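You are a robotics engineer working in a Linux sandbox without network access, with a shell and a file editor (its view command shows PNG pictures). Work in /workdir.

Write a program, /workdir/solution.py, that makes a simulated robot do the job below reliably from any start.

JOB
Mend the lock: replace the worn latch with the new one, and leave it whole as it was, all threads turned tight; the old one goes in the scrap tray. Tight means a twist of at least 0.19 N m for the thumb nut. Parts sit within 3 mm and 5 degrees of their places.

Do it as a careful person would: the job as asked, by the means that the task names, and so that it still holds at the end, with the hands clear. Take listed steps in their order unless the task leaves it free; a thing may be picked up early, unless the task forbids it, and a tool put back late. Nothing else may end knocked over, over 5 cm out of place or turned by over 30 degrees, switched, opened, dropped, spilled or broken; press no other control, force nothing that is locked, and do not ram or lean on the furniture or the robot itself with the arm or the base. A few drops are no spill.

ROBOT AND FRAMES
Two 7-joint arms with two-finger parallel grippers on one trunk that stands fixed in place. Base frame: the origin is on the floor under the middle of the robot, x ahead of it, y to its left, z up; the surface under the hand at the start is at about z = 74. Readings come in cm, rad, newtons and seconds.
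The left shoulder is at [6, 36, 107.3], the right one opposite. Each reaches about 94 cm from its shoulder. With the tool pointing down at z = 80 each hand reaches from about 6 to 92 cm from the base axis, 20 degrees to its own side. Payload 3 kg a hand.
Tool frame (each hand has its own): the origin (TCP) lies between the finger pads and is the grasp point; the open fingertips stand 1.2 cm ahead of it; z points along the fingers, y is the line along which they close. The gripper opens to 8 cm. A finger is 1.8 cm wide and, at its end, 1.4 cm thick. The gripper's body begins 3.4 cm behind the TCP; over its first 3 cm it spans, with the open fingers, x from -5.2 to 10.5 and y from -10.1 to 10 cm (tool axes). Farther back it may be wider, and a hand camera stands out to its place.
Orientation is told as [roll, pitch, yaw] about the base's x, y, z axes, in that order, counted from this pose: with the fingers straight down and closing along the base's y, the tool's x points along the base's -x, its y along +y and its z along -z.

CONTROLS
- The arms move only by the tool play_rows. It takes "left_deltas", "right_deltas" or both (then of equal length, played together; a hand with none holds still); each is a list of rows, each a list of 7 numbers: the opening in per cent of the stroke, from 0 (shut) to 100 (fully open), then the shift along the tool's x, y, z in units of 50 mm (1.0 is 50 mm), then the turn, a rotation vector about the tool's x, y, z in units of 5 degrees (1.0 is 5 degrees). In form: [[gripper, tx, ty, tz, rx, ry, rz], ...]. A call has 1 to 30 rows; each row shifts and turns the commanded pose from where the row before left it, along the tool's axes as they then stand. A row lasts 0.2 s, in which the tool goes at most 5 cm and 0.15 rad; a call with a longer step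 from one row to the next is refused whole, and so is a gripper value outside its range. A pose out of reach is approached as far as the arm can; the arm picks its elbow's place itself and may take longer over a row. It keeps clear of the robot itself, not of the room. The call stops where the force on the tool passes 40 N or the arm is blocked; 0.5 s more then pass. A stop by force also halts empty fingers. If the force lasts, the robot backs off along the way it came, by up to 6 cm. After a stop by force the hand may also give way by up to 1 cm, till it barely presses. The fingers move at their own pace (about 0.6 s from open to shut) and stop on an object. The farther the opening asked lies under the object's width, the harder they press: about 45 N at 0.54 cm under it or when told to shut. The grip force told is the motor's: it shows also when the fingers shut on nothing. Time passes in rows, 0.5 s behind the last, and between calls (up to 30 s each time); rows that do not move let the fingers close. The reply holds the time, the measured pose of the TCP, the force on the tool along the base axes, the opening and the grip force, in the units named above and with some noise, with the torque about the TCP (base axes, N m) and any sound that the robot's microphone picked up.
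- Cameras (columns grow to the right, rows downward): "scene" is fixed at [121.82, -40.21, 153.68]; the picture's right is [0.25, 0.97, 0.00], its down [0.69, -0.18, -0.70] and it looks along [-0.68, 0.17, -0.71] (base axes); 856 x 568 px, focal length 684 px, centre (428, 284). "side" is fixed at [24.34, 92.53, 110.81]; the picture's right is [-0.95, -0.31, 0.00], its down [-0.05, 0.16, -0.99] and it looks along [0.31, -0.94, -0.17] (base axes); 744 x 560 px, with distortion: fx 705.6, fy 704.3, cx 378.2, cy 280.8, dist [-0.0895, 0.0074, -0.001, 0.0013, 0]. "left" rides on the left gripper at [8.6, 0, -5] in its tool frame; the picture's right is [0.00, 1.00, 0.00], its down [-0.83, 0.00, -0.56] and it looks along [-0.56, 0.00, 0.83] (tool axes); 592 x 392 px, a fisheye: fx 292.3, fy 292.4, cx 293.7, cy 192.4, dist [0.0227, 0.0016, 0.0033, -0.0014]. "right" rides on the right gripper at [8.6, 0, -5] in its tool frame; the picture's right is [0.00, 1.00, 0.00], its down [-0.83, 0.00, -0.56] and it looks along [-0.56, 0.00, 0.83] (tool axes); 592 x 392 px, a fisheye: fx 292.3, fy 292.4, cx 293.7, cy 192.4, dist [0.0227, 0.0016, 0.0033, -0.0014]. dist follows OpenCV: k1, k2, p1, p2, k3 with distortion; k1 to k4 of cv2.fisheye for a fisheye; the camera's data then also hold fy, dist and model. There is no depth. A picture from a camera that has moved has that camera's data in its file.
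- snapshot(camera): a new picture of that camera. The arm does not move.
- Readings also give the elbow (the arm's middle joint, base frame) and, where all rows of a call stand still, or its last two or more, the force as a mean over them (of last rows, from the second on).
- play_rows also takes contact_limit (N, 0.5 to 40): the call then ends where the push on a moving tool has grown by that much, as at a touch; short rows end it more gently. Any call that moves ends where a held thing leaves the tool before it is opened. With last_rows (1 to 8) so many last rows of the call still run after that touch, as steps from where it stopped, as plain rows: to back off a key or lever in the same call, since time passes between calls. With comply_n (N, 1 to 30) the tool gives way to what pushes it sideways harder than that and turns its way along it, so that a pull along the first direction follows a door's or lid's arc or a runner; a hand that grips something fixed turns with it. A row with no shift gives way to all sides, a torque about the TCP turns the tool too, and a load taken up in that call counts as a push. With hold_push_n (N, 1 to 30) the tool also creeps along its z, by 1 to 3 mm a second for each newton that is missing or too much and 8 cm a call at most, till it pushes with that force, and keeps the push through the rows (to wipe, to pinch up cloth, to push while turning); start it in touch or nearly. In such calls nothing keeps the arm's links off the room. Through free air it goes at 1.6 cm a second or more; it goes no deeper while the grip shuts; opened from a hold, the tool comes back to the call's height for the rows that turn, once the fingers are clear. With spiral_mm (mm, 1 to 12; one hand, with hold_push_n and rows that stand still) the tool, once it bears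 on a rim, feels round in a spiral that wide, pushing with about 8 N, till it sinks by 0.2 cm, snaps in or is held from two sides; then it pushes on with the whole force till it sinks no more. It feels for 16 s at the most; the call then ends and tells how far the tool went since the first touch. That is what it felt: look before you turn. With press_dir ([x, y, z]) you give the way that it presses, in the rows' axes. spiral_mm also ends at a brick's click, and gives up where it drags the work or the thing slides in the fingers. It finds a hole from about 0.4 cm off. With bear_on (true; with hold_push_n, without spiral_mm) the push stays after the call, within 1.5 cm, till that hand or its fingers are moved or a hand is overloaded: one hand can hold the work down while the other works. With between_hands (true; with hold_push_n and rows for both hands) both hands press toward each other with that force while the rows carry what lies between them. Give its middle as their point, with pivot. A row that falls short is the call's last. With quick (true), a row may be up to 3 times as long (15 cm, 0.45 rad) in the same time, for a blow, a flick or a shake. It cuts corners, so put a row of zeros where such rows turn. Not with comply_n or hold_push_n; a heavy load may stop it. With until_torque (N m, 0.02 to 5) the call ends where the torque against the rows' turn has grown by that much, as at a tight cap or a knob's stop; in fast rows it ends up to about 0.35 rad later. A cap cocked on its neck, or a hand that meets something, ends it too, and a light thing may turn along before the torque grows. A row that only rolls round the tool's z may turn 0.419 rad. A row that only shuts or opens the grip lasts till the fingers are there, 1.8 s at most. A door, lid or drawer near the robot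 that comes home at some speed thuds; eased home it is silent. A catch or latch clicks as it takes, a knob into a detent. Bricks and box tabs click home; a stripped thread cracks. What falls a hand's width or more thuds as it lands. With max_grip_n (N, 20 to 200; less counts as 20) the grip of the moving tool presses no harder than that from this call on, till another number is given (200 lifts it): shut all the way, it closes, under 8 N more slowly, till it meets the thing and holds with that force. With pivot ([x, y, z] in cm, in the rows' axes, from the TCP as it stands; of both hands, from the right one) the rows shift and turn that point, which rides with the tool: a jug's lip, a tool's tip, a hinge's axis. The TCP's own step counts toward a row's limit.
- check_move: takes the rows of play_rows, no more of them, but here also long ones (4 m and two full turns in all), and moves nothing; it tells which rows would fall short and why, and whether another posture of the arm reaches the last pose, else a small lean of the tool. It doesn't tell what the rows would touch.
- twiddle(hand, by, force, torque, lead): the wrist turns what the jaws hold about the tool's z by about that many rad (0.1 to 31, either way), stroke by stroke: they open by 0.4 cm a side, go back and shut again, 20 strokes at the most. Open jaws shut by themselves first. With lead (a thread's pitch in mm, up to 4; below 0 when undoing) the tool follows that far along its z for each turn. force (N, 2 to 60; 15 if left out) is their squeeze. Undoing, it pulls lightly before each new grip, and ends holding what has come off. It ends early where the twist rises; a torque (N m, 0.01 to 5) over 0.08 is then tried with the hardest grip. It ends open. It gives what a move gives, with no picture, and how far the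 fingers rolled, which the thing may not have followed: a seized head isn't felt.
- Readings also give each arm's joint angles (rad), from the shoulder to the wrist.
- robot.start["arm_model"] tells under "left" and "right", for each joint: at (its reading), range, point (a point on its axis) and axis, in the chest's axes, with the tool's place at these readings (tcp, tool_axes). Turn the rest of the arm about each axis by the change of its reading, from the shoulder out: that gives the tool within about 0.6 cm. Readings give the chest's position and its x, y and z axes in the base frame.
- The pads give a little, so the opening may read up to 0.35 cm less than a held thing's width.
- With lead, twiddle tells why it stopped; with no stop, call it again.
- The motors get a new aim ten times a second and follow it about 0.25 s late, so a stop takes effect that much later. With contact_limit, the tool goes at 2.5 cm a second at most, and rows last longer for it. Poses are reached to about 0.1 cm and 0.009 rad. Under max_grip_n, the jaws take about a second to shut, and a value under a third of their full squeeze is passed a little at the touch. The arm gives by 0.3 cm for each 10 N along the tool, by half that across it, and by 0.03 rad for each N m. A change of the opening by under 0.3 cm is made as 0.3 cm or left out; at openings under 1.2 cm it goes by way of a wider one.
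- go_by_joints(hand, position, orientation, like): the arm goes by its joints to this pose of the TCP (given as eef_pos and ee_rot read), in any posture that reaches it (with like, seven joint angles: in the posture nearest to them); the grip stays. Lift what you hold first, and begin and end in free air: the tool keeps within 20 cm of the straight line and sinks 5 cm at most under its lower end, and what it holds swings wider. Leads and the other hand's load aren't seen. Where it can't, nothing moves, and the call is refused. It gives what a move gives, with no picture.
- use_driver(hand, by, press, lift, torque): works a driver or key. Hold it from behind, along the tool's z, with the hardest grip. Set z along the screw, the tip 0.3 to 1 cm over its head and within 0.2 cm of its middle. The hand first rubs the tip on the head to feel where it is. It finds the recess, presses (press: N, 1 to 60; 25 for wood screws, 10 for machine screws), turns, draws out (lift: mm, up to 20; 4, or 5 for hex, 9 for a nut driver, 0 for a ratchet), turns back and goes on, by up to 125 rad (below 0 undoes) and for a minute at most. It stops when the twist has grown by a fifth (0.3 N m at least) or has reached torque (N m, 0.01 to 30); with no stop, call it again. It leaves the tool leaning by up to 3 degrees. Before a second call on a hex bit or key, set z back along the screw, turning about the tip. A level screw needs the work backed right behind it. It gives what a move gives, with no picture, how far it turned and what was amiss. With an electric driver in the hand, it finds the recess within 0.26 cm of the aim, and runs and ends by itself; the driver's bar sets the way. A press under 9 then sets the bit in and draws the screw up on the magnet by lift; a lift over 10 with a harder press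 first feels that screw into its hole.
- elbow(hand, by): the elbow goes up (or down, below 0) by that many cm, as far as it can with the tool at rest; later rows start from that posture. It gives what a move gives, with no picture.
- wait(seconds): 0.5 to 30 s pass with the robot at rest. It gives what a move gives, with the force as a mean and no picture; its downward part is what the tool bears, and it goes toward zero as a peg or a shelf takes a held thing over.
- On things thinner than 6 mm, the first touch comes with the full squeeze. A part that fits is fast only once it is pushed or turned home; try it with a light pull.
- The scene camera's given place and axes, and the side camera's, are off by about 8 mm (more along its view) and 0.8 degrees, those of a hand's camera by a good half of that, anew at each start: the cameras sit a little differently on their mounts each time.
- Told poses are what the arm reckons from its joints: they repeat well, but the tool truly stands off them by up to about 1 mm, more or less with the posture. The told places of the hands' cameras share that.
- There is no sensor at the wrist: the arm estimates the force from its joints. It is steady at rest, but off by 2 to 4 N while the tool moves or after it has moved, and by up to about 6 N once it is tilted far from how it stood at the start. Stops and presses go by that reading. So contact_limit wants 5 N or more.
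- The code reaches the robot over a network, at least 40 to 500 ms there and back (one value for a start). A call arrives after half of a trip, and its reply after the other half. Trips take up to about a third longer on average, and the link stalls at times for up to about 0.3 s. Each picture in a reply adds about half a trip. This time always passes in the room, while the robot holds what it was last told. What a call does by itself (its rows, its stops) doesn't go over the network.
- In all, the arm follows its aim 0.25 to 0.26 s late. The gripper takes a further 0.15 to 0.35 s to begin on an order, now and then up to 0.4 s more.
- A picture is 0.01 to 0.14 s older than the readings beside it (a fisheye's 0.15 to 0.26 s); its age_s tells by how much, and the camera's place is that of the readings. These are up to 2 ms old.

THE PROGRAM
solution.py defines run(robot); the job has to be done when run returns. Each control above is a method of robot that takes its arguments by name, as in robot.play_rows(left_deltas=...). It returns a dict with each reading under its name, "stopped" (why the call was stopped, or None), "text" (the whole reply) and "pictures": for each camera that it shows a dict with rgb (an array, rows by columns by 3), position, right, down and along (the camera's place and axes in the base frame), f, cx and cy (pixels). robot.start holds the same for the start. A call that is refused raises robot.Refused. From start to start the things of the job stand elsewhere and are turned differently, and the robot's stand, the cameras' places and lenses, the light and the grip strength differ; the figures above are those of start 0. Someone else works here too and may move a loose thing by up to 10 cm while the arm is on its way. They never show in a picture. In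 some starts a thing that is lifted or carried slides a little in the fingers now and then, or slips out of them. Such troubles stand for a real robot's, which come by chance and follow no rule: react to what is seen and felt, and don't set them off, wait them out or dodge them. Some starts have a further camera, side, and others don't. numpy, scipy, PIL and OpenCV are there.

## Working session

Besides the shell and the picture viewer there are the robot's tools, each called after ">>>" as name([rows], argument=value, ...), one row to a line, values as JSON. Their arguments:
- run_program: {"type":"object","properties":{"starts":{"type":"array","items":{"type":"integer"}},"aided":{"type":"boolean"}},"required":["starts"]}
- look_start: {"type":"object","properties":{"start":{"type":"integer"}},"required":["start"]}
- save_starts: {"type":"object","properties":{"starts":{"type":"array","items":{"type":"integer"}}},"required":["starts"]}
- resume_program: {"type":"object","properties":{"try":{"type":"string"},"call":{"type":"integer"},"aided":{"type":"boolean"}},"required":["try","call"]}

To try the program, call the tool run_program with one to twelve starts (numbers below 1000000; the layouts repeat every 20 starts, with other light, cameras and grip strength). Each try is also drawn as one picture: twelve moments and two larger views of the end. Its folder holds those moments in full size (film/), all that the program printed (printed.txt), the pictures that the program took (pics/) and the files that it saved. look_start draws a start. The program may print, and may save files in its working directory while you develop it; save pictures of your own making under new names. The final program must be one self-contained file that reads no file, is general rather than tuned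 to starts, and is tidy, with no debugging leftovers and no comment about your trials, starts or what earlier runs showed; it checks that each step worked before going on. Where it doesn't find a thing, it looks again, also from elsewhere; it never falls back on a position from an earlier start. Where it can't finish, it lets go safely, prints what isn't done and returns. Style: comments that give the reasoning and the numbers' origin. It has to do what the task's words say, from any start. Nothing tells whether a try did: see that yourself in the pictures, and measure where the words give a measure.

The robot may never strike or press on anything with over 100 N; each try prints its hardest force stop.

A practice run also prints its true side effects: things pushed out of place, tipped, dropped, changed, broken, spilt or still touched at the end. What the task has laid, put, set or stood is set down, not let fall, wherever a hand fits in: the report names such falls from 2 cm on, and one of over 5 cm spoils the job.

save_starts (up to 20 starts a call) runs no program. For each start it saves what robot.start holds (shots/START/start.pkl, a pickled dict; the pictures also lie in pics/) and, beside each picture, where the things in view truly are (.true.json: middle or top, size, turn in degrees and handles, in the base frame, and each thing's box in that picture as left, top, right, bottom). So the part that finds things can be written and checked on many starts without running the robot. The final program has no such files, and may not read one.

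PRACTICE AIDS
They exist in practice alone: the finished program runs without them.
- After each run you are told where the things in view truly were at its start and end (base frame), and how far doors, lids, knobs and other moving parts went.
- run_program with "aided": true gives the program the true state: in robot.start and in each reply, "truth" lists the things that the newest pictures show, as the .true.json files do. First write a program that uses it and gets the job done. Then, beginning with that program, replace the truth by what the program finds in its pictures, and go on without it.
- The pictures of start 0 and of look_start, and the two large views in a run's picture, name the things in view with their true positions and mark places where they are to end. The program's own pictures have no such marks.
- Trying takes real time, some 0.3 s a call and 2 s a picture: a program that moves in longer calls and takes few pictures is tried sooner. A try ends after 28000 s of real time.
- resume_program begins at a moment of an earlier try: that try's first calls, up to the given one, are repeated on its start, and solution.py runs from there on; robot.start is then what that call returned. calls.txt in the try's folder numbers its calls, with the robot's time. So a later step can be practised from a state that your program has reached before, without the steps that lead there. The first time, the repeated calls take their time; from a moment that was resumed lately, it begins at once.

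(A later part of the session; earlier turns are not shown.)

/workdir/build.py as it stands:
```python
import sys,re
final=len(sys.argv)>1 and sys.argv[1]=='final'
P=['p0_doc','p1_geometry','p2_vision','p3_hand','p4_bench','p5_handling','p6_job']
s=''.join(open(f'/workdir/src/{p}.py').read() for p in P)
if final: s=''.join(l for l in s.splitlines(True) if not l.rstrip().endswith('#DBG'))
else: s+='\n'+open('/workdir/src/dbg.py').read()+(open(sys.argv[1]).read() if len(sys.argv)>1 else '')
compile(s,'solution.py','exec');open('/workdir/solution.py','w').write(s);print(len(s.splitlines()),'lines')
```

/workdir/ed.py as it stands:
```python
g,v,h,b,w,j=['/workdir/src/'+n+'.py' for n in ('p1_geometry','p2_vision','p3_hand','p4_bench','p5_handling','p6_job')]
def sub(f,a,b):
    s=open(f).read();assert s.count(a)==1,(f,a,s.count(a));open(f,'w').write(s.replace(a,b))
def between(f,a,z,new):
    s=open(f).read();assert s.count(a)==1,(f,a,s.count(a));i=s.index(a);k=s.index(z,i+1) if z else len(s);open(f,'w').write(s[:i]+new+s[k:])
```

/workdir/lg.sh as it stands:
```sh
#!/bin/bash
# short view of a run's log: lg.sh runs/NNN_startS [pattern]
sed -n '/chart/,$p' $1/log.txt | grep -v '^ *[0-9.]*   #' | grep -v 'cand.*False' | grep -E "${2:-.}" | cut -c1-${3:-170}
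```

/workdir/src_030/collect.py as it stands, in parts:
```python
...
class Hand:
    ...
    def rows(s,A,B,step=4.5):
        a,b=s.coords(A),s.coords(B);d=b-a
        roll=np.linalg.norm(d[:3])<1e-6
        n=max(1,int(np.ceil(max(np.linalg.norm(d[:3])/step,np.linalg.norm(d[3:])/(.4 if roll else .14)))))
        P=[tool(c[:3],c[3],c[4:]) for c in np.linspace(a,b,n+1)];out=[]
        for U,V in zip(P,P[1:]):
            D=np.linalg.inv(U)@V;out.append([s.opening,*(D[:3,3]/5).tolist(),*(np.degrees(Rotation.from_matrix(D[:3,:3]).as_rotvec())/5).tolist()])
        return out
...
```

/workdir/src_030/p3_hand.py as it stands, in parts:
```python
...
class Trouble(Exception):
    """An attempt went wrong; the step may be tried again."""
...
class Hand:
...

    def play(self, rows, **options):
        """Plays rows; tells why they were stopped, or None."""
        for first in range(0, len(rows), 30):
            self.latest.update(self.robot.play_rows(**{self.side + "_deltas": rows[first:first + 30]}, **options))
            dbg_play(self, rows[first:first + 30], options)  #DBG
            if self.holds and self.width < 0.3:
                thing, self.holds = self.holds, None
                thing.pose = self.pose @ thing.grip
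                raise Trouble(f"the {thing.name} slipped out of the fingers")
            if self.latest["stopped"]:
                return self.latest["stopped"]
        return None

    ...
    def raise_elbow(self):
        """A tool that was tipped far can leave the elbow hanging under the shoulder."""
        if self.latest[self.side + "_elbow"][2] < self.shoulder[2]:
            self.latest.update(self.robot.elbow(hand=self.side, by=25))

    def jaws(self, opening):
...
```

```bash
cd /workdir; for s in 133 141; do echo == $s; grep -B4 -A1 'limit at 40\|stops so far' runs/030_start$s/log.txt | cut -c1-200 | head -9; done; for s in 130 139; do echo == $s; grep -E 'tighten|nut height' runs/030_start$s/log.txt | awk '{printf "%s %s %s %s | ", $2,$3,$4,$5} END{print ""}'; done; grep -B1 -E 'tighten .* [123]$' runs/030_start130/log.txt | grep '#' | cut -c1-190
```

```text
== 133
1099.0   #532 r 1  [55.21, -17.02, 79.77] [0.0, 0.0, 0.715] F [0.1, 0.0, 0.7] tz -0.11 w 3.98 0.0 el 132.19 j 0.187 -0.204  
1100.5   #533 r 3  [55.23, -17.04, 82.74] [0.0, 0.0, 0.715] F [1.2, -0.1, -0.3] tz -0.14 w 3.98 0.0 el 133.71 j 0.213 -0.227  
1102.4   #534 r 5  [55.28, -17.04, 82.87] [0.0, -0.004, 0.361] F [0.6, -0.3, 0.6] tz -0.14 w 3.98 0.0 el 133.79 j 0.152 0.089  
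1104.0   #535 r 1  [55.28, -17.05, 82.87] [0.0, -0.003, 0.363] F [0.6, -0.3, 0.3] tz -0.11 w 1.27 0.0 el 133.79 j 0.152 0.087  
1106.8   #536 r 11 {'contact_limit': 6} [55.3, -17.07, 81.4] [0.0, -0.002, 0.363] F [0.6, -0.9, -1.7] tz -0.19 w 1.27 0.2 el 133.1 j 0.143 0.096 STOP stopped in row 10 (right hand): the force on the t
1108.4   #537 r 3 {'contact_limit': 6} [55.31, -17.08, 81.39] [0.0, -0.002, 0.363] F [0.5, -0.2, -1.8] tz -0.18 w 1.27 0.0 el 133.1 j 0.143 0.096 STOP stopped in row 3 (right hand): the force on the t
1109.6   #538 r 1  [55.23, -17.04, 83.41] [0.0, -0.002, 0.373] F [0.2, -0.3, -0.5] tz -0.19 w 1.27 0.1 el 134.09 j 0.157 0.077  stops so far: 1, the hardest at 40 N
1111.2   #539 r 1  [55.25, -17.03, 83.4] [0.0, -0.002, 0.372] F [0.4, -0.3, -0.5] tz -0.18 w 8.0 0.0 el 134.09 j 0.157 0.077  stops so far: 1, the hardest at 40 N
1111.2 nut height 0.045
== 141
 389.6   #196 r 1  [55.2, -17.02, 80.35] [0.002, -0.007, -1.389] F [-1.1, -0.5, -0.8] tz 0.06 w 3.59 0.0 el 132.51 j 0.211 1.923  
 390.7   #197 r 1  [55.22, -17.07, 80.23] [0.0, 0.002, -1.38] F [-0.5, -1.6, -1.3] tz 0.01 w 3.59 0.0 el 132.4 j 0.22 1.902  
 391.7   #198 r 1  [55.27, -17.06, 80.4] [0.0, 0.002, -1.38] F [-0.5, -1.8, -2.4] tz -0.06 w 3.59 0.0 el 132.51 j 0.222 1.901  
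 393.1   #199 r 1  [55.23, -17.07, 80.38] [0.0, 0.002, -1.38] F [-2.5, -1.8, -1.9] tz -0.09 w 2.53 33.9 el 132.51 j 0.222 1.901  
 394.4   #200 r 13  [55.23, -17.05, 80.38] [0.002, -0.002, -1.057] F [-1.1, -1.2, -0.8] tz 0.02 w 2.51 33.6 el 132.4 j 0.272 1.623 STOP stopped in row 3 (right hand): the force on the tool passed its 
 395.8   #201 r 3  [55.2, -17.05, 80.56] [0.003, -0.002, -1.057] F [-0.3, -0.6, -1.4] tz 0.06 w 2.51 33.9 el 132.49 j 0.274 1.621  stops so far: 1, the hardest at 40 N
 396.8   #202 r 1  [55.22, -17.05, 80.39] [0.003, -0.002, -1.057] F [-0.7, -1.1, -1.0] tz 0.16 w 2.51 34.4 el 132.39 j 0.272 1.623  stops so far: 1, the hardest at 40 N
 398.4   #203 r 4 {'contact_limit': 20} [55.22, -17.1, 81.85] [0.003, -0.002, -1.057] F [0.1, -1.6, -3.6] tz -0.13 w 2.51 34.5 el 133.21 j 0.288 1.607  stops so far: 1, the hardest at 40 N
 402.4   #204 r 15  [40.95, -18.98, 77.99] [0.0, 0.003, 0.455] F [0.5, -0.7, -1.7] tz 0.11 w 2.51 33.7 el 134.91 j 0.438 0.501  stops so far: 1, the hardest at 40 N
== 130
tighten 1.608 5.055 0 | tighten 2.414 5.062 0 | tighten 3.219 5.055 0 | tighten 4.024 5.058 0 | tighten 4.828 5.053 0 | tighten 5.633 5.061 0 | tighten 5.841 1.305 0 | tighten 5.999 0.993 0 | tighten 6.087 0.554 1 | tighten 6.097 0.061 2 | tighten 6.108 0.074 3 | nut height -0.005  | tighten 1.609 5.058 0 | tighten 2.413 5.055 0 | tighten 3.219 5.063 0 | tighten 4.024 5.059 0 | tighten 4.828 5.052 0 | tighten 5.633 5.058 0 | tighten 5.842 1.308 0 | tighten 6.0 0.994 0 | tighten 6.028 0.177 1 | tighten 6.044 0.099 2 | tighten 6.06 0.099 3 | nut height 0.002  | 
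== 139
tighten 1.327 4.169 0 | tighten 1.992 4.18 0 | tighten 2.655 4.169 0 | tighten 3.319 4.17 0 | tighten 3.984 4.175 0 | tighten 4.648 4.172 0 | tighten 5.311 4.167 0 | tighten 5.841 3.333 0 | tighten 6.001 1.005 0 | tighten 6.112 0.697 1 | tighten 6.135 0.145 2 | tighten 6.162 0.168 3 | nut height -0.04  | tighten 1.607 5.046 0 | tighten 2.41 5.049 0 | tighten 3.214 5.046 0 | tighten 4.019 5.062 0 | tighten 4.824 5.054 0 | tighten 5.628 5.052 0 | tighten 5.842 1.345 0 | tighten 6.001 1.0 0 | tighten 6.088 0.548 1 | tighten 6.092 0.027 2 | tighten 6.098 0.036 3 | nut height -0.025  | 
 814.2   #451 r 25 {'until_torque': 0.36} [58.59, -2.6, 79.69] [0.0, -0.005, 0.512] F [-0.3, -1.5, -0.2] tz -0.12 w 2.48 44.1 el 126.29 j 0.497 0.398 STOP stopped in row 16 (right hand): the
 819.6   #456 r 25 {'until_torque': 0.36} [58.62, -2.59, 79.74] [0.0, -0.002, 1.005] F [-1.6, -1.2, -0.8] tz -0.16 w 2.48 44.0 el 125.82 j 0.572 -0.051 STOP stopped in row 3 (right hand): th
 824.7   #461 r 25 {'until_torque': 0.36} [58.61, -2.63, 79.72] [0.0, -0.002, 0.991] F [0.1, -1.3, -1.4] tz -0.15 w 2.48 43.8 el 125.82 j 0.567 -0.04 STOP stopped in row 3 (right hand): the 
 971.0   #549 r 25 {'until_torque': 0.36} [55.12, -12.07, 79.7] [0.0, 0.0, 0.776] F [-0.6, -1.8, -1.0] tz 0.01 w 2.52 43.5 el 130.91 j 0.382 -0.038 STOP stopped in row 6 (right hand): the to
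 976.8   #554 r 25 {'until_torque': 0.36} [55.18, -12.0, 79.65] [0.003, 0.002, 0.855] F [-1.8, -0.4, -0.6] tz -0.05 w 2.45 44.4 el 130.7 j 0.398 -0.112 STOP stopped in row 4 (right hand): th
 982.2   #559 r 25 {'until_torque': 0.36} [55.15, -12.05, 79.73] [0.004, 0.002, 0.854] F [-0.5, 0.1, -0.1] tz -0.14 w 2.48 43.4 el 130.81 j 0.394 -0.11 STOP stopped in row 4 (right hand): th
```

```bash
cd /workdir && grep -E '#53[67] ' runs/030_start133/log.txt | cut -c130-; grep -E '#200 ' runs/030_start141/log.txt | cut -c120-; grep -n -i '40 N\|force stop' runs/030_start133/calls.txt runs/030_start141/calls.txt | head -5 | cut -c1-300; grep -E '#19[0-9] ' runs/030_start141/log.txt | cut -c1-150; grep -h 'limit at 40' runs/02[5-9]_start*/log.txt runs/030_start*/log.txt | wc -l; for f in runs/025_start*/log.txt; do grep -m1 -B1 'stops so far' $f | cut -c1-210; done
```

```text
1 j 0.143 0.096 STOP stopped in row 10 (right hand): the force on the tool passed its limit at 40 N (the readings are from after th stops so far: 1, the hardest at 40 N
.1 j 0.143 0.096 STOP stopped in row 3 (right hand): the force on the tool changed by as much as was asked; the commanded pose now l stops so far: 1, the hardest at 40 N
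0.272 1.623 STOP stopped in row 3 (right hand): the force on the tool passed its limit at 40 N (the readings are from after the stops so far: 1, the hardest at 40 N
 380.2   #190 r 1  [55.3, -16.99, 87.32] [0.001, -0.003, -1.379] F [-0.5, -1.5, -0.6] tz 0.07 w 4.01 0.0 el 135.49 j 0.4 1.894  
 381.6   #191 r 3  [55.2, -16.93, 82.81] [0.001, -0.003, -1.377] F [-0.5, -1.1, -1.5] tz 0.15 w 4.01 0.0 el 133.5 j 0.375 1.967  
 382.6   #192 r 1  [55.24, -17.08, 82.8] [0.0, 0.005, -1.388] F [-0.4, -1.2, -0.9] tz 0.02 w 4.01 0.2 el 133.51 j 0.38 1.962  
 383.7   #193 r 1  [55.21, -17.0, 82.8] [0.002, -0.004, -1.379] F [-1.0, -0.3, -0.8] tz 0.03 w 4.01 0.1 el 133.49 j 0.375 1.965  
 387.1   #194 r 13 {'contact_limit': 6} [55.19, -16.97, 80.39] [0.0, 0.0, -1.38] F [-0.8, -0.4, -1.4] tz 0.01 w 4.01 0.0 el 132.51 j 0.22 1.908  
 388.6   #195 r 1  [55.19, -17.0, 80.39] [0.0, 0.009, -1.381] F [-0.6, 0.3, -2.1] tz 0.13 w 3.59 0.0 el 132.52 j 0.229 1.895  
 389.6   #196 r 1  [55.2, -17.02, 80.35] [0.002, -0.007, -1.389] F [-1.1, -0.5, -0.8] tz 0.06 w 3.59 0.0 el 132.51 j 0.211 1.923  
 390.7   #197 r 1  [55.22, -17.07, 80.23] [0.0, 0.002, -1.38] F [-0.5, -1.6, -1.3] tz 0.01 w 3.59 0.0 el 132.4 j 0.22 1.902  
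 391.7   #198 r 1  [55.27, -17.06, 80.4] [0.0, 0.002, -1.38] F [-0.5, -1.8, -2.4] tz -0.06 w 3.59 0.0 el 132.51 j 0.222 1.901  
 393.1   #199 r 1  [55.23, -17.07, 80.38] [0.0, 0.002, -1.38] F [-2.5, -1.8, -1.9] tz -0.09 w 2.53 33.9 el 132.51 j 0.222 1.901  
18
```

```bash
cd /workdir && cat > e9.py <<'E'
from ed import *
sub(h,'''    def play(self, rows, **options):
''','''    def call(self, control, **arguments):
        try:
            self.latest.update(control(**arguments))
        except self.robot.Refused as refusal:
            raise Trouble(f"the robot refused a move ({refusal})") from refusal

    def play(self, rows, **options):
''')
sub(h,'''            self.latest.update(self.robot.play_rows(**{self.side + "_deltas": rows[first:first + 30]}, **options))
''','''            self.call(self.robot.play_rows, **{self.side + "_deltas": rows[first:first + 30]}, **options)
''')
sub(h,'''            self.latest.update(self.robot.elbow(hand=self.side, by=25))
''','''            self.call(self.robot.elbow, hand=self.side, by=25)
''')
E
python3 e9.py && cat x_slip2.py && python3 build.py x_slip2.py
```

```text
_play=Hand.play;_S={'cur':None,'left':None,'n':{}}
def _slip_play(self,rows,**o):
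    if 'rng' not in _S:_S['rng']=np.random.default_rng(int(abs(sum(self.robot.start['right_eef_pos']))*1000)+SEED)
    R=_S['rng'];t=self.holds
    if t is not _S['cur']:
        _S['cur']=t;_S['left']=None
        if t and _S['n'].get(t.name,0)<MOST[t.name] and R.random()<.85:
            _S['left']=int(R.integers(5,14) if t.name=='worn latch' and R.random()<.5 else R.integers(13,27))
    if t and _S['left'] is not None and self.opening==0:
        if _S['left']<len(rows):
            i=_S['left'];op=100*(self.width+.9)/8;_S['n'][t.name]=_S['n'].get(t.name,0)+1
            rr=rows[:i]+[[op,*r[1:]] for r in rows[i:i+3]]+[[op,0,0,0,0,0,0]]*2
            self.holds=None;_play(self,rr[:30]);self.holds=t;dbg('DROP',t.name);_S['left']=None
            return _play(self,[self.row()])
        _S['left']-=len(rows)
    return _play(self,rows,**o)
Hand.play=_slip_play
SEED=0;MOST={'thumb nut':0,'cover':2,'worn latch':2,'new latch':3}
Job.screw_nut_on=lambda self,k:True
1801 lines
```

>>> run_program(starts=[142,143,144,145,146,147,148,149], aided=true)

```text
start 142: the program ran to its end; ended at 913 s after 462 calls; force stops 0; side effects: none; picture: runs/031_start142/film.png
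truly, at the start (base frame, cm): new latch middle [45.7, 7.1, 74.8], turned -6.0 degrees; lock cover middle [59.0, -11.0, 79.0], turned -90.0 degrees; thumb nut middle [58.6, -7.6, 79.2], turned -90.0 degrees; thumb nut middle [55.2, -17.0, 79.2], turned -90.0 degrees; worn latch middle [61.2, -7.8, 77.0], turned -90.0 degrees; lock scrap top [72.6, 15.9, 74.4], turned -78.0 degrees; scrap tray middle [72.6, 15.9, 75.5], turned -78.0 degrees; cover rest middle [62.0, -35.5, 74.6], turned -90.0 degrees
truly, at the end (base frame, cm): new latch middle [61.2, -7.9, 77.0], turned -90.0 degrees; lock cover middle [59.0, -11.0, 79.0], turned -90.0 degrees; thumb nut middle [44.1, -4.0, 74.9], turned -116.0 degrees; thumb nut middle [44.0, -13.1, 74.9], turned -115.0 degrees; worn latch middle [72.8, 15.7, 75.2], turned -92.0 degrees; lock scrap top [72.6, 15.9, 74.4], turned -78.0 degrees; oat flaker middle [56.0, -87.3, 101.8], turned 0.0 degrees; cover rest middle [62.0, -35.5, 74.6], turned -90.0 degrees
Trouble: the cover slipped out of the fingers.
Trouble: the worn latch slipped out of the fingers.
Trouble: the new latch slipped out of the fingers.
Trouble: the new latch does not go into its place.
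Trouble: the cover slipped out of the fingers.
The lock is mended.

start 143: the program ran to its end; ended at 1061 s after 474 calls; force stops 0; side effects: none; picture: runs/031_start143/film.png
truly, at the start (base frame, cm): new latch middle [56.9, 18.5, 74.8], turned 91.0 degrees; lock cover middle [64.0, -6.0, 79.0], turned -90.0 degrees; thumb nut middle [63.6, -2.6, 79.2], turned -90.0 degrees; thumb nut middle [60.2, -12.0, 79.2], turned -90.0 degrees; worn latch middle [66.2, -2.8, 77.0], turned -90.0 degrees; lock scrap top [86.4, 13.3, 74.4], turned -88.0 degrees; cover rest middle [67.0, -30.5, 74.6], turned -90.0 degrees; leaflet middle [93.5, -25.6, 87.3], turned -84.0 degrees
truly, at the end (base frame, cm): new latch middle [66.2, -2.7, 77.0], turned -90.0 degrees; lock cover middle [64.0, -6.0, 79.0], turned -90.0 degrees; thumb nut middle [50.0, -7.0, 74.9], turned -122.0 degrees; thumb nut middle [50.1, -16.0, 74.9], turned -122.0 degrees; worn latch middle [89.8, 14.5, 75.1], turned 83.0 degrees; lock scrap top [87.7, 12.8, 74.4], turned -85.0 degrees; oat flaker middle [61.0, -82.2, 101.8], turned 0.0 degrees
truly, parts that move: red mailer tuck flap turns from 90 (shut) to 0 (open) degrees: -0 at the start, -0 to -0 on the way, -0 at the end
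Trouble: the cover slipped out of the fingers.
Trouble: the worn latch slipped out of the fingers.
Trouble: the worn latch slipped out of the fingers.
Trouble: the new latch slipped out of the fingers.
Trouble: the new latch slipped out of the fingers.
Trouble: the cover slipped out of the fingers.
The lock is mended.

start 144: the program ran to its end; ended at 1052 s after 467 calls; force stops 0; side effects: none; picture: runs/031_start144/film.png
truly, at the start (base frame, cm): new latch middle [42.8, 9.9, 74.8], turned 157.0 degrees; lock cover middle [59.0, -11.0, 79.0], turned -90.0 degrees; thumb nut middle [58.6, -7.6, 79.2], turned -90.0 degrees; thumb nut middle [55.2, -17.0, 79.2], turned -90.0 degrees; worn latch middle [61.2, -7.8, 77.0], turned -90.0 degrees; lock scrap top [70.0, 12.3, 74.4], turned -65.0 degrees; cover rest middle [62.0, -35.5, 74.6], turned -90.0 degrees; leaflet middle [90.3, -24.2, 87.3], turned -77.0 degrees; scrap tray middle [70.0, 12.3, 75.5], turned -65.0 degrees
truly, at the end (base frame, cm): new latch middle [61.2, -7.8, 77.0], turned -90.0 degrees; lock cover middle [59.1, -11.0, 79.0], turned -90.0 degrees; thumb nut middle [42.4, -13.8, 74.9], turned 163.0 degrees; thumb nut middle [44.0, -22.0, 74.9], turned -127.0 degrees; worn latch middle [70.5, 12.5, 75.2], turned -66.0 degrees; lock scrap top [70.0, 12.3, 74.4], turned -65.0 degrees; oat flaker middle [56.0, -87.2, 101.8], turned 0.0 degrees; cover rest middle [62.0, -35.5, 74.6], turned -90.0 degrees
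Trouble: the worn latch slipped out of the fingers.
Trouble: the worn latch slipped out of the fingers.
Trouble: the new latch slipped out of the fingers.
Trouble: the new latch slipped out of the fingers.
Trouble: the new latch slipped out of the fingers.
The lock is mended.

start 145: the program ran to its end; ended at 706 s after 387 calls; force stops 0; side effects: none; picture: runs/031_start145/film.png
truly, at the start (base frame, cm): new latch middle [45.6, -11.2, 74.8], turned -109.0 degrees; lock cover middle [64.0, -16.0, 79.0], turned -90.0 degrees; thumb nut middle [63.6, -12.6, 79.2], turned -90.0 degrees; thumb nut middle [60.2, -22.0, 79.2], turned -90.0 degrees; worn latch middle [66.2, -12.8, 77.0], turned -90.0 degrees; lock scrap top [73.0, 4.0, 74.4], turned -8.0 degrees; scrap tray middle [73.0, 4.0, 75.5], turned -8.0 degrees; cover rest middle [67.0, -40.5, 74.6], turned -90.0 degrees
truly, at the end (base frame, cm): new latch middle [66.2, -12.8, 77.0], turned -90.0 degrees; lock cover middle [64.1, -16.0, 79.0], turned -90.0 degrees; thumb nut middle [50.0, -19.0, 74.9], turned -127.0 degrees; thumb nut middle [46.9, -28.1, 74.9], turned 163.0 degrees; worn latch middle [72.3, 4.2, 75.2], turned 171.0 degrees; lock scrap top [73.1, 4.1, 74.4], turned -9.0 degrees; cover rest middle [67.0, -40.5, 74.6], turned -90.0 degrees
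Trouble: the cover slipped out of the fingers.
Trouble: the worn latch slipped out of the fingers.
Trouble: the worn latch slipped out of the fingers.
Trouble: the new latch slipped out of the fingers.
Trouble: the cover slipped out of the fingers.
The lock is mended.

start 146: the program ran to its end; ended at 956 s after 504 calls; force stops 0; side effects: none; picture: runs/031_start146/film.png
truly, at the start (base frame, cm): new latch middle [47.8, -4.6, 74.8], turned -69.0 degrees; lock cover middle [64.0, -11.0, 79.0], turned -90.0 degrees; thumb nut middle [63.6, -7.6, 79.2], turned -90.0 degrees; thumb nut middle [60.2, -17.0, 79.2], turned -90.0 degrees; worn latch middle [66.2, -7.8, 77.0], turned -90.0 degrees; lock scrap top [65.2, 17.0, 74.4], turned 0.0 degrees; scrap tray middle [65.2, 17.0, 75.5], turned 0.0 degrees; cover rest middle [67.0, -35.5, 74.6], turned -90.0 degrees
truly, at the end (base frame, cm): new latch middle [66.2, -7.8, 77.0], turned -90.0 degrees; lock cover middle [64.1, -11.1, 79.0], turned -90.0 degrees; thumb nut middle [46.9, -16.0, 74.9], turned 166.0 degrees; thumb nut middle [43.9, -21.9, 74.9], turned -127.0 degrees; worn latch middle [65.3, 17.2, 75.3], turned 0.0 degrees; lock scrap top [65.2, 17.0, 74.4], turned 0.0 degrees; oat flaker middle [61.0, -87.3, 101.8], turned 0.0 degrees; cover rest middle [67.0, -35.5, 74.6], turned -90.0 degrees
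Trouble: the cover slipped out of the fingers.
Trouble: the worn latch slipped out of the fingers.
Trouble: the new latch slipped out of the fingers.
Trouble: the new latch slipped out of the fingers.
Trouble: the new latch slipped out of the fingers.
Trouble: the cover slipped out of the fingers.
The lock is mended.

start 147: the program ran to its end; ended at 790 s after 452 calls; force stops 0; side effects: none; picture: runs/031_start147/film.png
truly, at the start (base frame, cm): new latch middle [47.1, -1.2, 74.8], turned -21.0 degrees; lock cover middle [64.0, -16.0, 79.0], turned -90.0 degrees; thumb nut middle [63.6, -12.6, 79.2], turned -90.0 degrees; thumb nut middle [60.2, -22.0, 79.2], turned -90.0 degrees; worn latch middle [66.2, -12.8, 77.0], turned -90.0 degrees; lock scrap top [67.1, 9.5, 74.4], turned -107.0 degrees; scrap tray middle [67.1, 9.5, 75.5], turned -107.0 degrees; cover rest middle [67.0, -40.5, 74.6], turned -90.0 degrees
truly, at the end (base frame, cm): new latch middle [66.2, -12.9, 77.0], turned -90.0 degrees; lock cover middle [64.1, -16.1, 79.0], turned -90.0 degrees; thumb nut middle [47.1, -12.9, 74.9], turned 173.0 degrees; thumb nut middle [50.0, -25.0, 74.9], turned -123.0 degrees; worn latch middle [66.9, 8.4, 75.3], turned -93.0 degrees; lock scrap top [67.1, 9.5, 74.4], turned -107.0 degrees; cover rest middle [67.0, -40.5, 74.6], turned -90.0 degrees; oat flaker middle [61.0, -92.3, 101.8], turned 0.0 degrees
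Trouble: the worn latch slipped out of the fingers.
Trouble: the new latch slipped out of the fingers.
Trouble: the new latch slipped out of the fingers.
Trouble: the new latch slipped out of the fingers.
The lock is mended.

start 148: the program ran to its end; ended at 862 s after 420 calls; force stops 0; side effects: none; picture: runs/031_start148/film.png
truly, at the start (base frame, cm): new latch middle [48.1, 10.9, 74.8], turned 102.0 degrees; lock cover middle [59.0, -11.0, 79.0], turned -90.0 degrees; thumb nut middle [58.6, -7.6, 79.2], turned -90.0 degrees; thumb nut middle [55.2, -17.0, 79.2], turned -90.0 degrees; worn latch middle [61.2, -7.8, 77.0], turned -90.0 degrees; lock scrap top [61.0, 16.4, 74.4], turned -81.0 degrees; scrap tray middle [61.0, 16.4, 75.5], turned -81.0 degrees; cover rest middle [62.0, -35.5, 74.6], turned -90.0 degrees; leaflet middle [91.0, -25.7, 87.3], turned -87.0 degrees
truly, at the end (base frame, cm): new latch middle [61.2, -7.8, 77.0], turned -90.0 degrees; lock cover middle [59.0, -11.0, 79.0], turned -90.0 degrees; thumb nut middle [43.9, -4.0, 74.9], turned -107.0 degrees; thumb nut middle [44.0, -16.0, 74.9], turned -119.0 degrees; worn latch middle [61.8, 15.9, 75.3], turned -109.0 degrees; lock scrap top [61.0, 16.4, 74.4], turned -81.0 degrees; oat flaker middle [56.0, -87.2, 101.8], turned 0.0 degrees; cover rest middle [62.0, -35.5, 74.6], turned -90.0 degrees
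Trouble: the cover slipped out of the fingers.
Trouble: the worn latch slipped out of the fingers.
Trouble: the worn latch slipped out of the fingers.
Trouble: the new latch slipped out of the fingers.
Trouble: the new latch slipped out of the fingers.
Trouble: the new latch slipped out of the fingers.
Trouble: the cover slipped out of the fingers.
The lock is mended.

start 149: the program ran to its end; ended at 901 s after 411 calls; force stops 0; side effects: none; picture: runs/031_start149/film.png
truly, at the start (base frame, cm): new latch middle [52.4, -0.3, 74.8], turned 76.0 degrees; lock cover middle [64.0, -16.0, 79.0], turned -90.0 degrees; thumb nut middle [63.6, -12.6, 79.2], turned -90.0 degrees; thumb nut middle [60.2, -22.0, 79.2], turned -90.0 degrees; worn latch middle [66.2, -12.8, 77.0], turned -90.0 degrees; lock scrap top [67.5, 10.8, 74.4], turned 98.0 degrees; cover rest middle [67.0, -40.5, 74.6], turned -90.0 degrees; scrap tray middle [67.5, 10.8, 75.5], turned 98.0 degrees
truly, at the end (base frame, cm): new latch middle [66.2, -12.8, 77.0], turned -90.0 degrees; lock cover middle [64.1, -16.0, 79.0], turned -90.0 degrees; thumb nut middle [47.0, -10.0, 74.9], turned -114.0 degrees; thumb nut middle [50.0, -25.0, 74.9], turned -123.0 degrees; worn latch middle [66.8, 9.8, 75.2], turned -82.0 degrees; lock scrap top [67.5, 10.8, 74.4], turned 98.0 degrees; cover rest middle [67.0, -40.5, 74.6], turned -90.0 degrees; oat flaker middle [61.0, -92.2, 101.8], turned 0.0 degrees
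Trouble: the cover slipped out of the fingers.
Trouble: the new latch slipped out of the fingers.
Trouble: the new latch slipped out of the fingers.
Trouble: the new latch slipped out of the fingers.
The lock is mended.
```

```bash
cd /workdir && tail -4 x_slip.py && python3 build.py x_slip.py
```

```text
        _S['left']-=len(rows)-3
    return _play(self,rows,**o)
Hand.play=_slip_play
SEED=0;MOST={'thumb nut':3,'cover':2,'worn latch':1,'new latch':2}
1800 lines
```

>>> run_program(starts=[150,151,152,153,154,160], aided=true)

```text
start 150: the program ran to its end; ended at 1657 s after 888 calls; force stops 0; side effects: none; picture: runs/032_start150/film.png
truly, at the start (base frame, cm): new latch middle [52.1, 22.6, 74.8], turned 23.0 degrees; lock cover middle [59.0, -6.0, 79.0], turned -90.0 degrees; thumb nut middle [58.6, -2.6, 79.2], turned -90.0 degrees; thumb nut middle [55.2, -12.0, 79.2], turned -90.0 degrees; worn latch middle [61.2, -2.8, 77.0], turned -90.0 degrees; lock scrap top [72.7, 19.4, 74.4], turned -113.0 degrees; cover rest middle [62.0, -30.5, 74.6], turned -90.0 degrees; scrap tray middle [72.7, 19.4, 75.5], turned -113.0 degrees; leaflet middle [87.2, -13.7, 87.3], turned -97.0 degrees
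truly, at the end (base frame, cm): new latch middle [61.2, -2.9, 77.0], turned -90.0 degrees; lock cover middle [61.9, -30.5, 76.2], turned -90.0 degrees; thumb nut middle [44.0, 2.0, 74.9], turned -112.0 degrees; thumb nut middle [44.1, -16.0, 74.9], turned -120.0 degrees; worn latch middle [73.2, 19.3, 75.2], turned -141.0 degrees; lock scrap top [72.7, 19.4, 74.4], turned -113.0 degrees; oat flaker middle [56.0, -82.3, 101.8], turned 0.0 degrees; cover rest middle [62.0, -30.5, 74.6], turned -90.0 degrees
Stopped: too many attempts failed. Not done: fit the new latch; put the cover on; screw the first thumb nut on; screw the second thumb nut on.

start 151: the program ran to its end; ended at 1217 s after 639 calls; force stops 0; side effects: none; picture: runs/032_start151/film.png
truly, at the start (base frame, cm): new latch middle [54.7, 17.0, 74.8], turned 31.0 degrees; lock cover middle [64.0, -6.0, 79.0], turned -90.0 degrees; thumb nut middle [63.6, -2.6, 79.2], turned -90.0 degrees; thumb nut middle [60.2, -12.0, 79.2], turned -90.0 degrees; worn latch middle [66.2, -2.8, 77.0], turned -90.0 degrees; lock scrap top [77.8, 15.3, 74.4], turned -101.0 degrees; cover rest middle [67.0, -30.5, 74.6], turned -90.0 degrees; leaflet middle [93.8, -20.1, 87.3], turned -93.0 degrees
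truly, at the end (base frame, cm): new latch middle [66.2, -2.9, 77.0], turned -90.0 degrees; lock cover middle [64.1, -6.0, 79.0], turned -90.0 degrees; thumb nut middle [63.6, -2.6, 79.2], turned 42.0 degrees; thumb nut middle [60.2, -12.0, 79.2], turned 35.0 degrees; worn latch middle [77.9, 15.1, 75.2], turned -99.0 degrees; lock scrap top [77.8, 15.3, 74.4], turned -101.0 degrees; oat flaker middle [61.0, -82.3, 101.8], turned 0.0 degrees
Trouble: the new latch slipped out of the fingers.
Trouble: the new latch slipped out of the fingers.
The lock is mended.

start 152: the program ran to its end; ended at 2057 s after 929 calls; force stops 0; side effects: none; picture: runs/032_start152/film.png
truly, at the start (base frame, cm): new latch middle [59.2, 13.3, 74.8], turned 56.0 degrees; lock cover middle [59.0, -16.0, 79.0], turned -90.0 degrees; thumb nut middle [58.6, -12.6, 79.2], turned -90.0 degrees; thumb nut middle [55.2, -22.0, 79.2], turned -90.0 degrees; worn latch middle [61.2, -12.8, 77.0], turned -90.0 degrees; lock scrap top [74.2, 8.9, 74.4], turned -124.0 degrees; scrap tray middle [74.2, 8.9, 75.5], turned -124.0 degrees; cover rest middle [62.0, -40.5, 74.6], turned -90.0 degrees; leaflet middle [91.2, -30.8, 87.3], turned -84.0 degrees
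truly, at the end (base frame, cm): new latch middle [61.2, -12.8, 77.0], turned -90.0 degrees; lock cover middle [59.0, -16.1, 79.0], turned -91.0 degrees; thumb nut middle [50.3, -10.9, 75.3], turned -2.0 degrees; thumb nut middle [43.9, -22.0, 74.9], turned 175.0 degrees; worn latch middle [74.2, 8.8, 75.2], turned -138.0 degrees; lock scrap top [74.2, 8.9, 74.4], turned -124.0 degrees; cover rest middle [62.0, -40.5, 74.6], turned -90.0 degrees; oat flaker middle [56.0, -92.2, 101.8], turned 0.0 degrees
Trouble: the thumb nut slipped out of the fingers.
Trouble: the thumb nut slipped out of the fingers.
Trouble: the cover slipped out of the fingers.
Trouble: the new latch gave the fingers no hold.
Trouble: the new latch slipped out of the fingers.
Trouble: the thumb nut slipped out of the fingers.
Trouble: the thumb nut gave the fingers no hold.
Trouble: the thumb nut gave the fingers no hold.
Trouble: the thumb nut gave the fingers no hold.
Trouble: the thumb nut gave the fingers no hold.
Trouble: the thumb nut gave the fingers no hold.
Trouble: the thumb nut gave the fingers no hold.
Trouble: the thumb nut gave the fingers no hold.
Trouble: the thumb nut gave the fingers no hold.
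Trouble: the thumb nut gave the fingers no hold.
Trouble: the thumb nut gave the fingers no hold.
Trouble: the thumb nut gave the fingers no hold.
Trouble: the thumb nut gave the fingers no hold.
Trouble: the thumb nut gave the fingers no hold.
Trouble: the thumb nut gave the fingers no hold.
Trouble: the thumb nut gave the fingers no hold.
Trouble: the thumb nut gave the fingers no hold.
Trouble: the thumb nut gave the fingers no hold.
Trouble: the thumb nut gave the fingers no hold.
Trouble: the thumb nut gave the fingers no hold.
Trouble: the thumb nut gave the fingers no hold.
Trouble: the thumb nut gave the fingers no hold.
Trouble: the thumb nut gave the fingers no hold.
Trouble: the thumb nut gave the fingers no hold.
Stopped: too many attempts failed. Not done: screw the first thumb nut on; screw the second thumb nut on.

start 153: the program ran to its end; ended at 752 s after 458 calls; force stops 1, the hardest at 40 N; side effects: none; picture: runs/032_start153/film.png
truly, at the start (base frame, cm): new latch middle [39.7, -4.3, 74.8], turned -129.0 degrees; lock cover middle [59.0, -11.0, 79.0], turned -90.0 degrees; thumb nut middle [58.6, -7.6, 79.2], turned -90.0 degrees; thumb nut middle [55.2, -17.0, 79.2], turned -90.0 degrees; worn latch middle [61.2, -7.8, 77.0], turned -90.0 degrees; lock scrap top [58.5, 17.9, 74.4], turned 109.0 degrees; scrap tray middle [58.5, 17.9, 75.5], turned 109.0 degrees; cover rest middle [62.0, -35.5, 74.6], turned -90.0 degrees
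truly, at the end (base frame, cm): new latch middle [39.7, -4.3, 74.8], turned -129.0 degrees; lock cover middle [59.0, -11.0, 79.0], turned -90.0 degrees; thumb nut middle [50.1, -1.7, 75.1], turned -108.0 degrees; thumb nut middle [55.2, -17.0, 79.2], turned -90.0 degrees; worn latch middle [61.2, -7.8, 77.0], turned -90.0 degrees; lock scrap top [58.5, 17.9, 74.4], turned 109.0 degrees; oat flaker middle [56.0, -87.3, 101.8], turned 0.0 degrees; cover rest middle [62.0, -35.5, 74.6], turned -90.0 degrees
Trouble: the thumb nut slipped out of the fingers.
Trouble: the thumb nut slipped out of the fingers.
Trouble: the thumb nut gave the fingers no hold.
Trouble: the thumb nut gave the fingers no hold.
Trouble: the thumb nut gave the fingers no hold.
Trouble: the thumb nut gave the fingers no hold.
Trouble: the thumb nut gave the fingers no hold.
Trouble: the thumb nut gave the fingers no hold.
Trouble: the thumb nut gave the fingers no hold.
Trouble: the thumb nut gave the fingers no hold.
Trouble: the thumb nut gave the fingers no hold.
Trouble: the thumb nut gave the fingers no hold.
Trouble: the thumb nut gave the fingers no hold.
Trouble: the thumb nut gave the fingers no hold.
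Trouble: the thumb nut gave the fingers no hold.
Trouble: the thumb nut gave the fingers no hold.
Trouble: the thumb nut gave the fingers no hold.
Trouble: the thumb nut gave the fingers no hold.
Trouble: the thumb nut gave the fingers no hold.
Trouble: the thumb nut gave the fingers no hold.
Trouble: the thumb nut gave the fingers no hold.
Trouble: the thumb nut gave the fingers no hold.
Trouble: the thumb nut gave the fingers no hold.
Trouble: the thumb nut gave the fingers no hold.
Stopped: too many attempts failed. Not done: take the first thumb nut off; take the second thumb nut off; take the cover off; put the worn latch in the scrap tray; fit the new latch; put the cover on; screw the first thumb nut on; screw the second thumb nut on.

start 154: the program ran to its end; ended at 1415 s after 718 calls; force stops 0; side effects: none; picture: runs/032_start154/film.png
truly, at the start (base frame, cm): new latch middle [46.4, 5.9, 74.8], turned -18.0 degrees; lock cover middle [69.0, -11.0, 79.0], turned -90.0 degrees; thumb nut middle [68.6, -7.6, 79.2], turned -90.0 degrees; thumb nut middle [65.2, -17.0, 79.2], turned -90.0 degrees; worn latch middle [71.2, -7.8, 77.0], turned -90.0 degrees; lock scrap top [75.5, 23.5, 74.4], turned 121.0 degrees; scrap tray middle [75.5, 23.5, 75.5], turned 121.0 degrees; cover rest middle [72.0, -35.5, 74.6], turned -90.0 degrees; leaflet middle [90.8, -26.0, 87.3], turned -87.0 degrees
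truly, at the end (base frame, cm): new latch middle [71.2, -7.8, 77.0], turned -90.0 degrees; lock cover middle [69.0, -11.0, 79.0], turned -90.0 degrees; thumb nut middle [68.6, -7.6, 79.2], turned -29.0 degrees; thumb nut middle [65.2, -17.0, 79.2], turned 32.0 degrees; worn latch middle [76.0, 24.0, 75.1], turned -87.0 degrees; lock scrap top [75.5, 23.5, 74.4], turned 121.0 degrees; oat flaker middle [66.0, -87.2, 101.8], turned 0.0 degrees
Trouble: the worn latch slipped out of the fingers.
The lock is mended.

start 160: the program ran to its end; ended at 1514 s after 744 calls; force stops 0; side effects: none; picture: runs/032_start160/film.png
truly, at the start (base frame, cm): new latch middle [52.2, -5.3, 74.8], turned 44.0 degrees; lock cover middle [64.0, -21.0, 79.0], turned -90.0 degrees; thumb nut middle [63.6, -17.6, 79.2], turned -90.0 degrees; thumb nut middle [60.2, -27.0, 79.2], turned -90.0 degrees; worn latch middle [66.2, -17.8, 77.0], turned -90.0 degrees; lock scrap top [86.0, -8.7, 74.4], turned -100.0 degrees; cover rest middle [67.0, -45.5, 74.6], turned -90.0 degrees
truly, at the end (base frame, cm): new latch middle [66.2, -17.8, 77.0], turned -90.0 degrees; lock cover middle [64.0, -21.0, 79.0], turned -90.0 degrees; thumb nut middle [63.6, -17.6, 79.2], turned 1.0 degrees; thumb nut middle [60.2, -27.0, 79.2], turned 17.0 degrees; worn latch middle [86.1, -9.8, 75.2], turned 108.0 degrees; lock scrap top [85.6, -8.9, 74.4], turned -100.0 degrees; cover rest middle [67.0, -45.5, 74.6], turned -90.0 degrees
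truly, parts that move: red mailer tuck flap turns from 90 (shut) to 0 (open) degrees: -0 at the start, -0 to -0 on the way, -0 at the end
Trouble: the thumb nut slipped out of the fingers.
Trouble: the new latch slipped out of the fingers.
Trouble: the new latch slipped out of the fingers.
Trouble: the thumb nut gave the fingers no hold.
Trouble: the thumb nut slipped out of the fingers.
Trouble: the thumb nut slipped out of the fingers.
The lock is mended.
```

```bash
cd /workdir && for s in 152 153; do echo == $s; grep -m2 -B9 'TROUBLE the thumb nut gave' runs/032_start$s/log.txt | cut -c1-165 | sed 's/new l.*thumb\[/T[/' | tail -11; grep 'stand up' runs/032_start$s/log.txt | head -4 | cut -c1-170; done; echo == 150; ./lg.sh runs/032_start150 'plan|drag|TROUBLE|DROP|roll|expected|searched|flat|STEP|calib' 130 | sed -n '/fit the new/,$p' | head -20
```

```text
== 152
--
1105.1   #526 l 1  [39.93, 49.96, 106.19] [0.004, 0.003, 0.0] F [-0.4, -1.9, 1.9] tz -0.02 w 8.0 0.2 el 138.52 j 0.035 -0.401  
1112.0   #527 l 30  [50.46, -10.53, 90.7] [0.005, -0.423, -1.59] F [0.3, -1.5, 0.1] tz 0.05 w 8.0 0.0 el 132.71 j 0.433 -1.148  
1114.0   #528 l 6  [50.4, -10.48, 82.89] [0.005, -0.421, -1.59] F [-0.2, -1.6, 0.4] tz -0.01 w 8.0 0.0 el 128.69 j 0.426 -1.189  
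1114.0   #529 LOOK 92 T[43.9, -22.0, 74.9] y265.0 t0 worn [
1114.0    recognise thumb nut (50.33 -11.76 75.28 y-0.2 t88.3) 0.706
1116.0   #530 l 1  [50.41, -10.48, 82.89] [0.005, -0.421, -1.59] F [-0.1, -1.5, 0.6] tz -0.02 w 3.22 0.1 el 128.69 j 0.426 -1.189  
1117.5   #531 l 3  [50.38, -9.55, 78.08] [-0.003, -0.417, -1.574] F [-0.2, -1.3, 0.7] tz 0.05 w 3.22 0.1 el 126.0 j 0.424 -1.213  
1119.5   #532 l 13 {'contact_limit': 6} [50.28, -9.93, 77.41] [-0.002, -0.417, -1.571] F [1.1, -2.2, 1.3] tz -0.07 w 3.2 0.1 el 125.5 j 0.415 -1.206 STOP stopped in 
1120.9   #533 l 9 {'contact_limit': 6} [50.31, -9.92, 77.44] [0.0, -0.417, -1.569] F [1.3, -0.9, 0.9] tz -0.1 w 3.19 0.2 el 125.49 j 0.415 -1.204 STOP stopped in row
1120.9 TROUBLE the thumb nut gave the fingers no hold
 398.3 stand up (42.02 -21.70 75.32 y78.8 t90.7) 1.6 (43.98 -21.99 74.42 y-177.2 t22.5) (np.float64(2.9073923450218864), array([-0.1786902 , -0.74897918])) (np.float64(-0
1051.1 stand up (50.24 -11.75 75.24 y-0.6 t88.5) 13.833 (43.99 -7.00 74.41 y81.6 t20.3) (np.float64(-1.5819316603707954), array([-0.41997396,  0.00467674])) (np.float64(-
1098.1 stand up (50.25 -11.77 75.28 y-1.1 t88.3) 17.496 (37.99 -4.00 74.41 y78.9 t20.1) (np.float64(-1.5899663978444947), array([-0.41992283,  0.00805094])) (np.float64(-
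1144.3 stand up (50.27 -11.77 75.22 y-1.3 t88.1) 27.584 (43.24 -10.52 74.77 y-55.6 t64.0) (np.float64(1.547853456639377), array([0., 0.])) (np.float64(0.5998709461350469)
== 153
--
 269.5 stand up (49.51 -2.17 74.66 y-23.5 t52.0) 23.191 (49.56 4.98 74.35 y-49.0 t27.9) (np.float64(0.660937942665957), array([0., 0.])) (np.float64(0.05023205720222
 271.8   #148 r 1  [49.92, -2.26, 86.24] [-0.005, 0.002, 1.358] F [0.9, 0.5, 0.0] tz -0.09 w 8.01 0.1 el 132.6 j 0.771 -0.323  
 274.2   #149 r 9  [50.29, -1.61, 82.72] [0.005, 0.003, 0.66] F [-1.1, -0.1, -1.1] tz -0.09 w 8.01 0.0 el 131.0 j 0.595 0.349  
 274.2   #150 LOOK 24 T[55.2, -17.0, 79.2] y0.0 t0 worn [61
 274.2    recognise thumb nut (49.52 -2.23 74.66 y-22.4 t52.0) 0.741
 275.6   #151 r 1  [50.28, -1.61, 82.72] [0.005, 0.003, 0.66] F [-1.2, 0.0, -1.0] tz -0.09 w 3.22 0.0 el 131.0 j 0.595 0.347  
 276.8   #152 r 3  [50.33, -1.57, 78.29] [0.002, -0.001, 0.682] F [1.1, -0.4, 1.3] tz 0.1 w 3.22 0.1 el 128.61 j 0.511 0.389  
 279.3   #153 r 13 {'contact_limit': 6} [50.33, -1.59, 76.99] [0.0, -0.002, 0.681] F [2.0, -0.7, 2.3] tz -0.01 w 3.22 0.3 el 127.9 j 0.485 0.403 STOP stopped in row 
 280.4   #154 r 7 {'contact_limit': 6} [50.32, -1.59, 76.99] [-0.003, -0.002, 0.681] F [1.6, -1.1, 2.0] tz -0.07 w 3.22 0.0 el 127.9 j 0.482 0.408 STOP stopped in ro
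 280.4 TROUBLE the thumb nut gave the fingers no hold
 197.9 stand up (56.50 -8.38 78.31 y-0.9 t0.0) 0.168 (47.00 5.00 74.00 y-170.1 t0.0) (np.float64(3.0386335765876726), array([0.04316645, 0.41777585])) (np.float64(0.08552
 243.0 stand up (49.52 -2.23 74.69 y-21.9 t53.0) 18.905 (49.54 4.98 74.35 y-49.0 t29.0) (np.float64(0.6950211177620687), array([0., 0.])) (np.float64(0.050232057202225455
 269.5 stand up (49.51 -2.17 74.66 y-23.5 t52.0) 23.191 (49.56 4.98 74.35 y-49.0 t27.9) (np.float64(0.660937942665957), array([0., 0.])) (np.float64(0.050232057202225455)
 291.9 stand up (49.51 -2.19 74.67 y-23.0 t52.1) 27.152 (49.55 4.98 74.35 y-48.8 t28.0) (np.float64(0.6675756903313639), array([0., 0.])) (np.float64(0.050232057202225455
== 150
 498.9 STEP fit the new latch
 515.6    expected new latch (52.12 22.64 74.04 y113.1 t0.6) 0.962
 515.6    flat (52.12 22.64 74.01 y113.2 t0.0) 0.962
 515.6 plan new latch (52.12 22.64 74.01 y113.2 t0.0) cost 0.822 right [0.00 -1.40 1.45 | 0.0 -0.0 90.0] stop None
 563.4    expected new latch (61.41 -2.92 76.21 y-0.5 t6.3) 0.686
 563.4    searched new latch (61.40 -2.93 76.25 y-0.5 t6.6) 0.695
 563.4    flat (61.30 -2.93 76.20 y0.6 t0.0) 0.589
 563.4 plan new latch (61.40 -2.93 76.25 y-0.5 t6.6) cost 1.612 right [0.00 -1.40 1.45 | 0.0 -0.0 90.0] stop None
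 620.1    expected new latch (61.40 -2.91 76.27 y0.6 t6.3) 0.733
 620.1    searched new latch (61.39 -2.93 76.29 y-0.3 t6.3) 0.746
 620.1    flat (61.31 -2.93 76.21 y0.4 t0.0) 0.586
 620.1 plan new latch (61.39 -2.93 76.29 y-0.3 t6.3) cost 1.4 right [0.00 -1.40 1.45 | 0.0 0.0 90.0] stop None
 664.3    expected new latch (61.41 -2.82 76.22 y0.1 t6.7) 0.752
 664.3    flat (61.28 -2.83 76.20 y0.9 t0.0) 0.586
 664.3 plan new latch (61.41 -2.82 76.22 y0.1 t6.7) cost 0.972 right [-0.00 -1.40 1.45 | -0.0 0.0 90.0] stop None
 708.5    expected new latch (61.39 -2.88 76.24 y-0.6 t6.4) 0.749
 708.5    searched new latch (61.40 -2.88 76.24 y-0.5 t6.7) 0.768
 708.5    flat (61.29 -2.90 76.21 y-0.0 t0.0) 0.599
 708.5 plan new latch (61.40 -2.88 76.24 y-0.5 t6.7) cost 0.985 right [0.00 -1.40 1.45 | 0.0 0.0 90.0] stop None
 760.4    expected new latch (61.38 -2.94 76.28 y0.6 t6.1) 0.74
```

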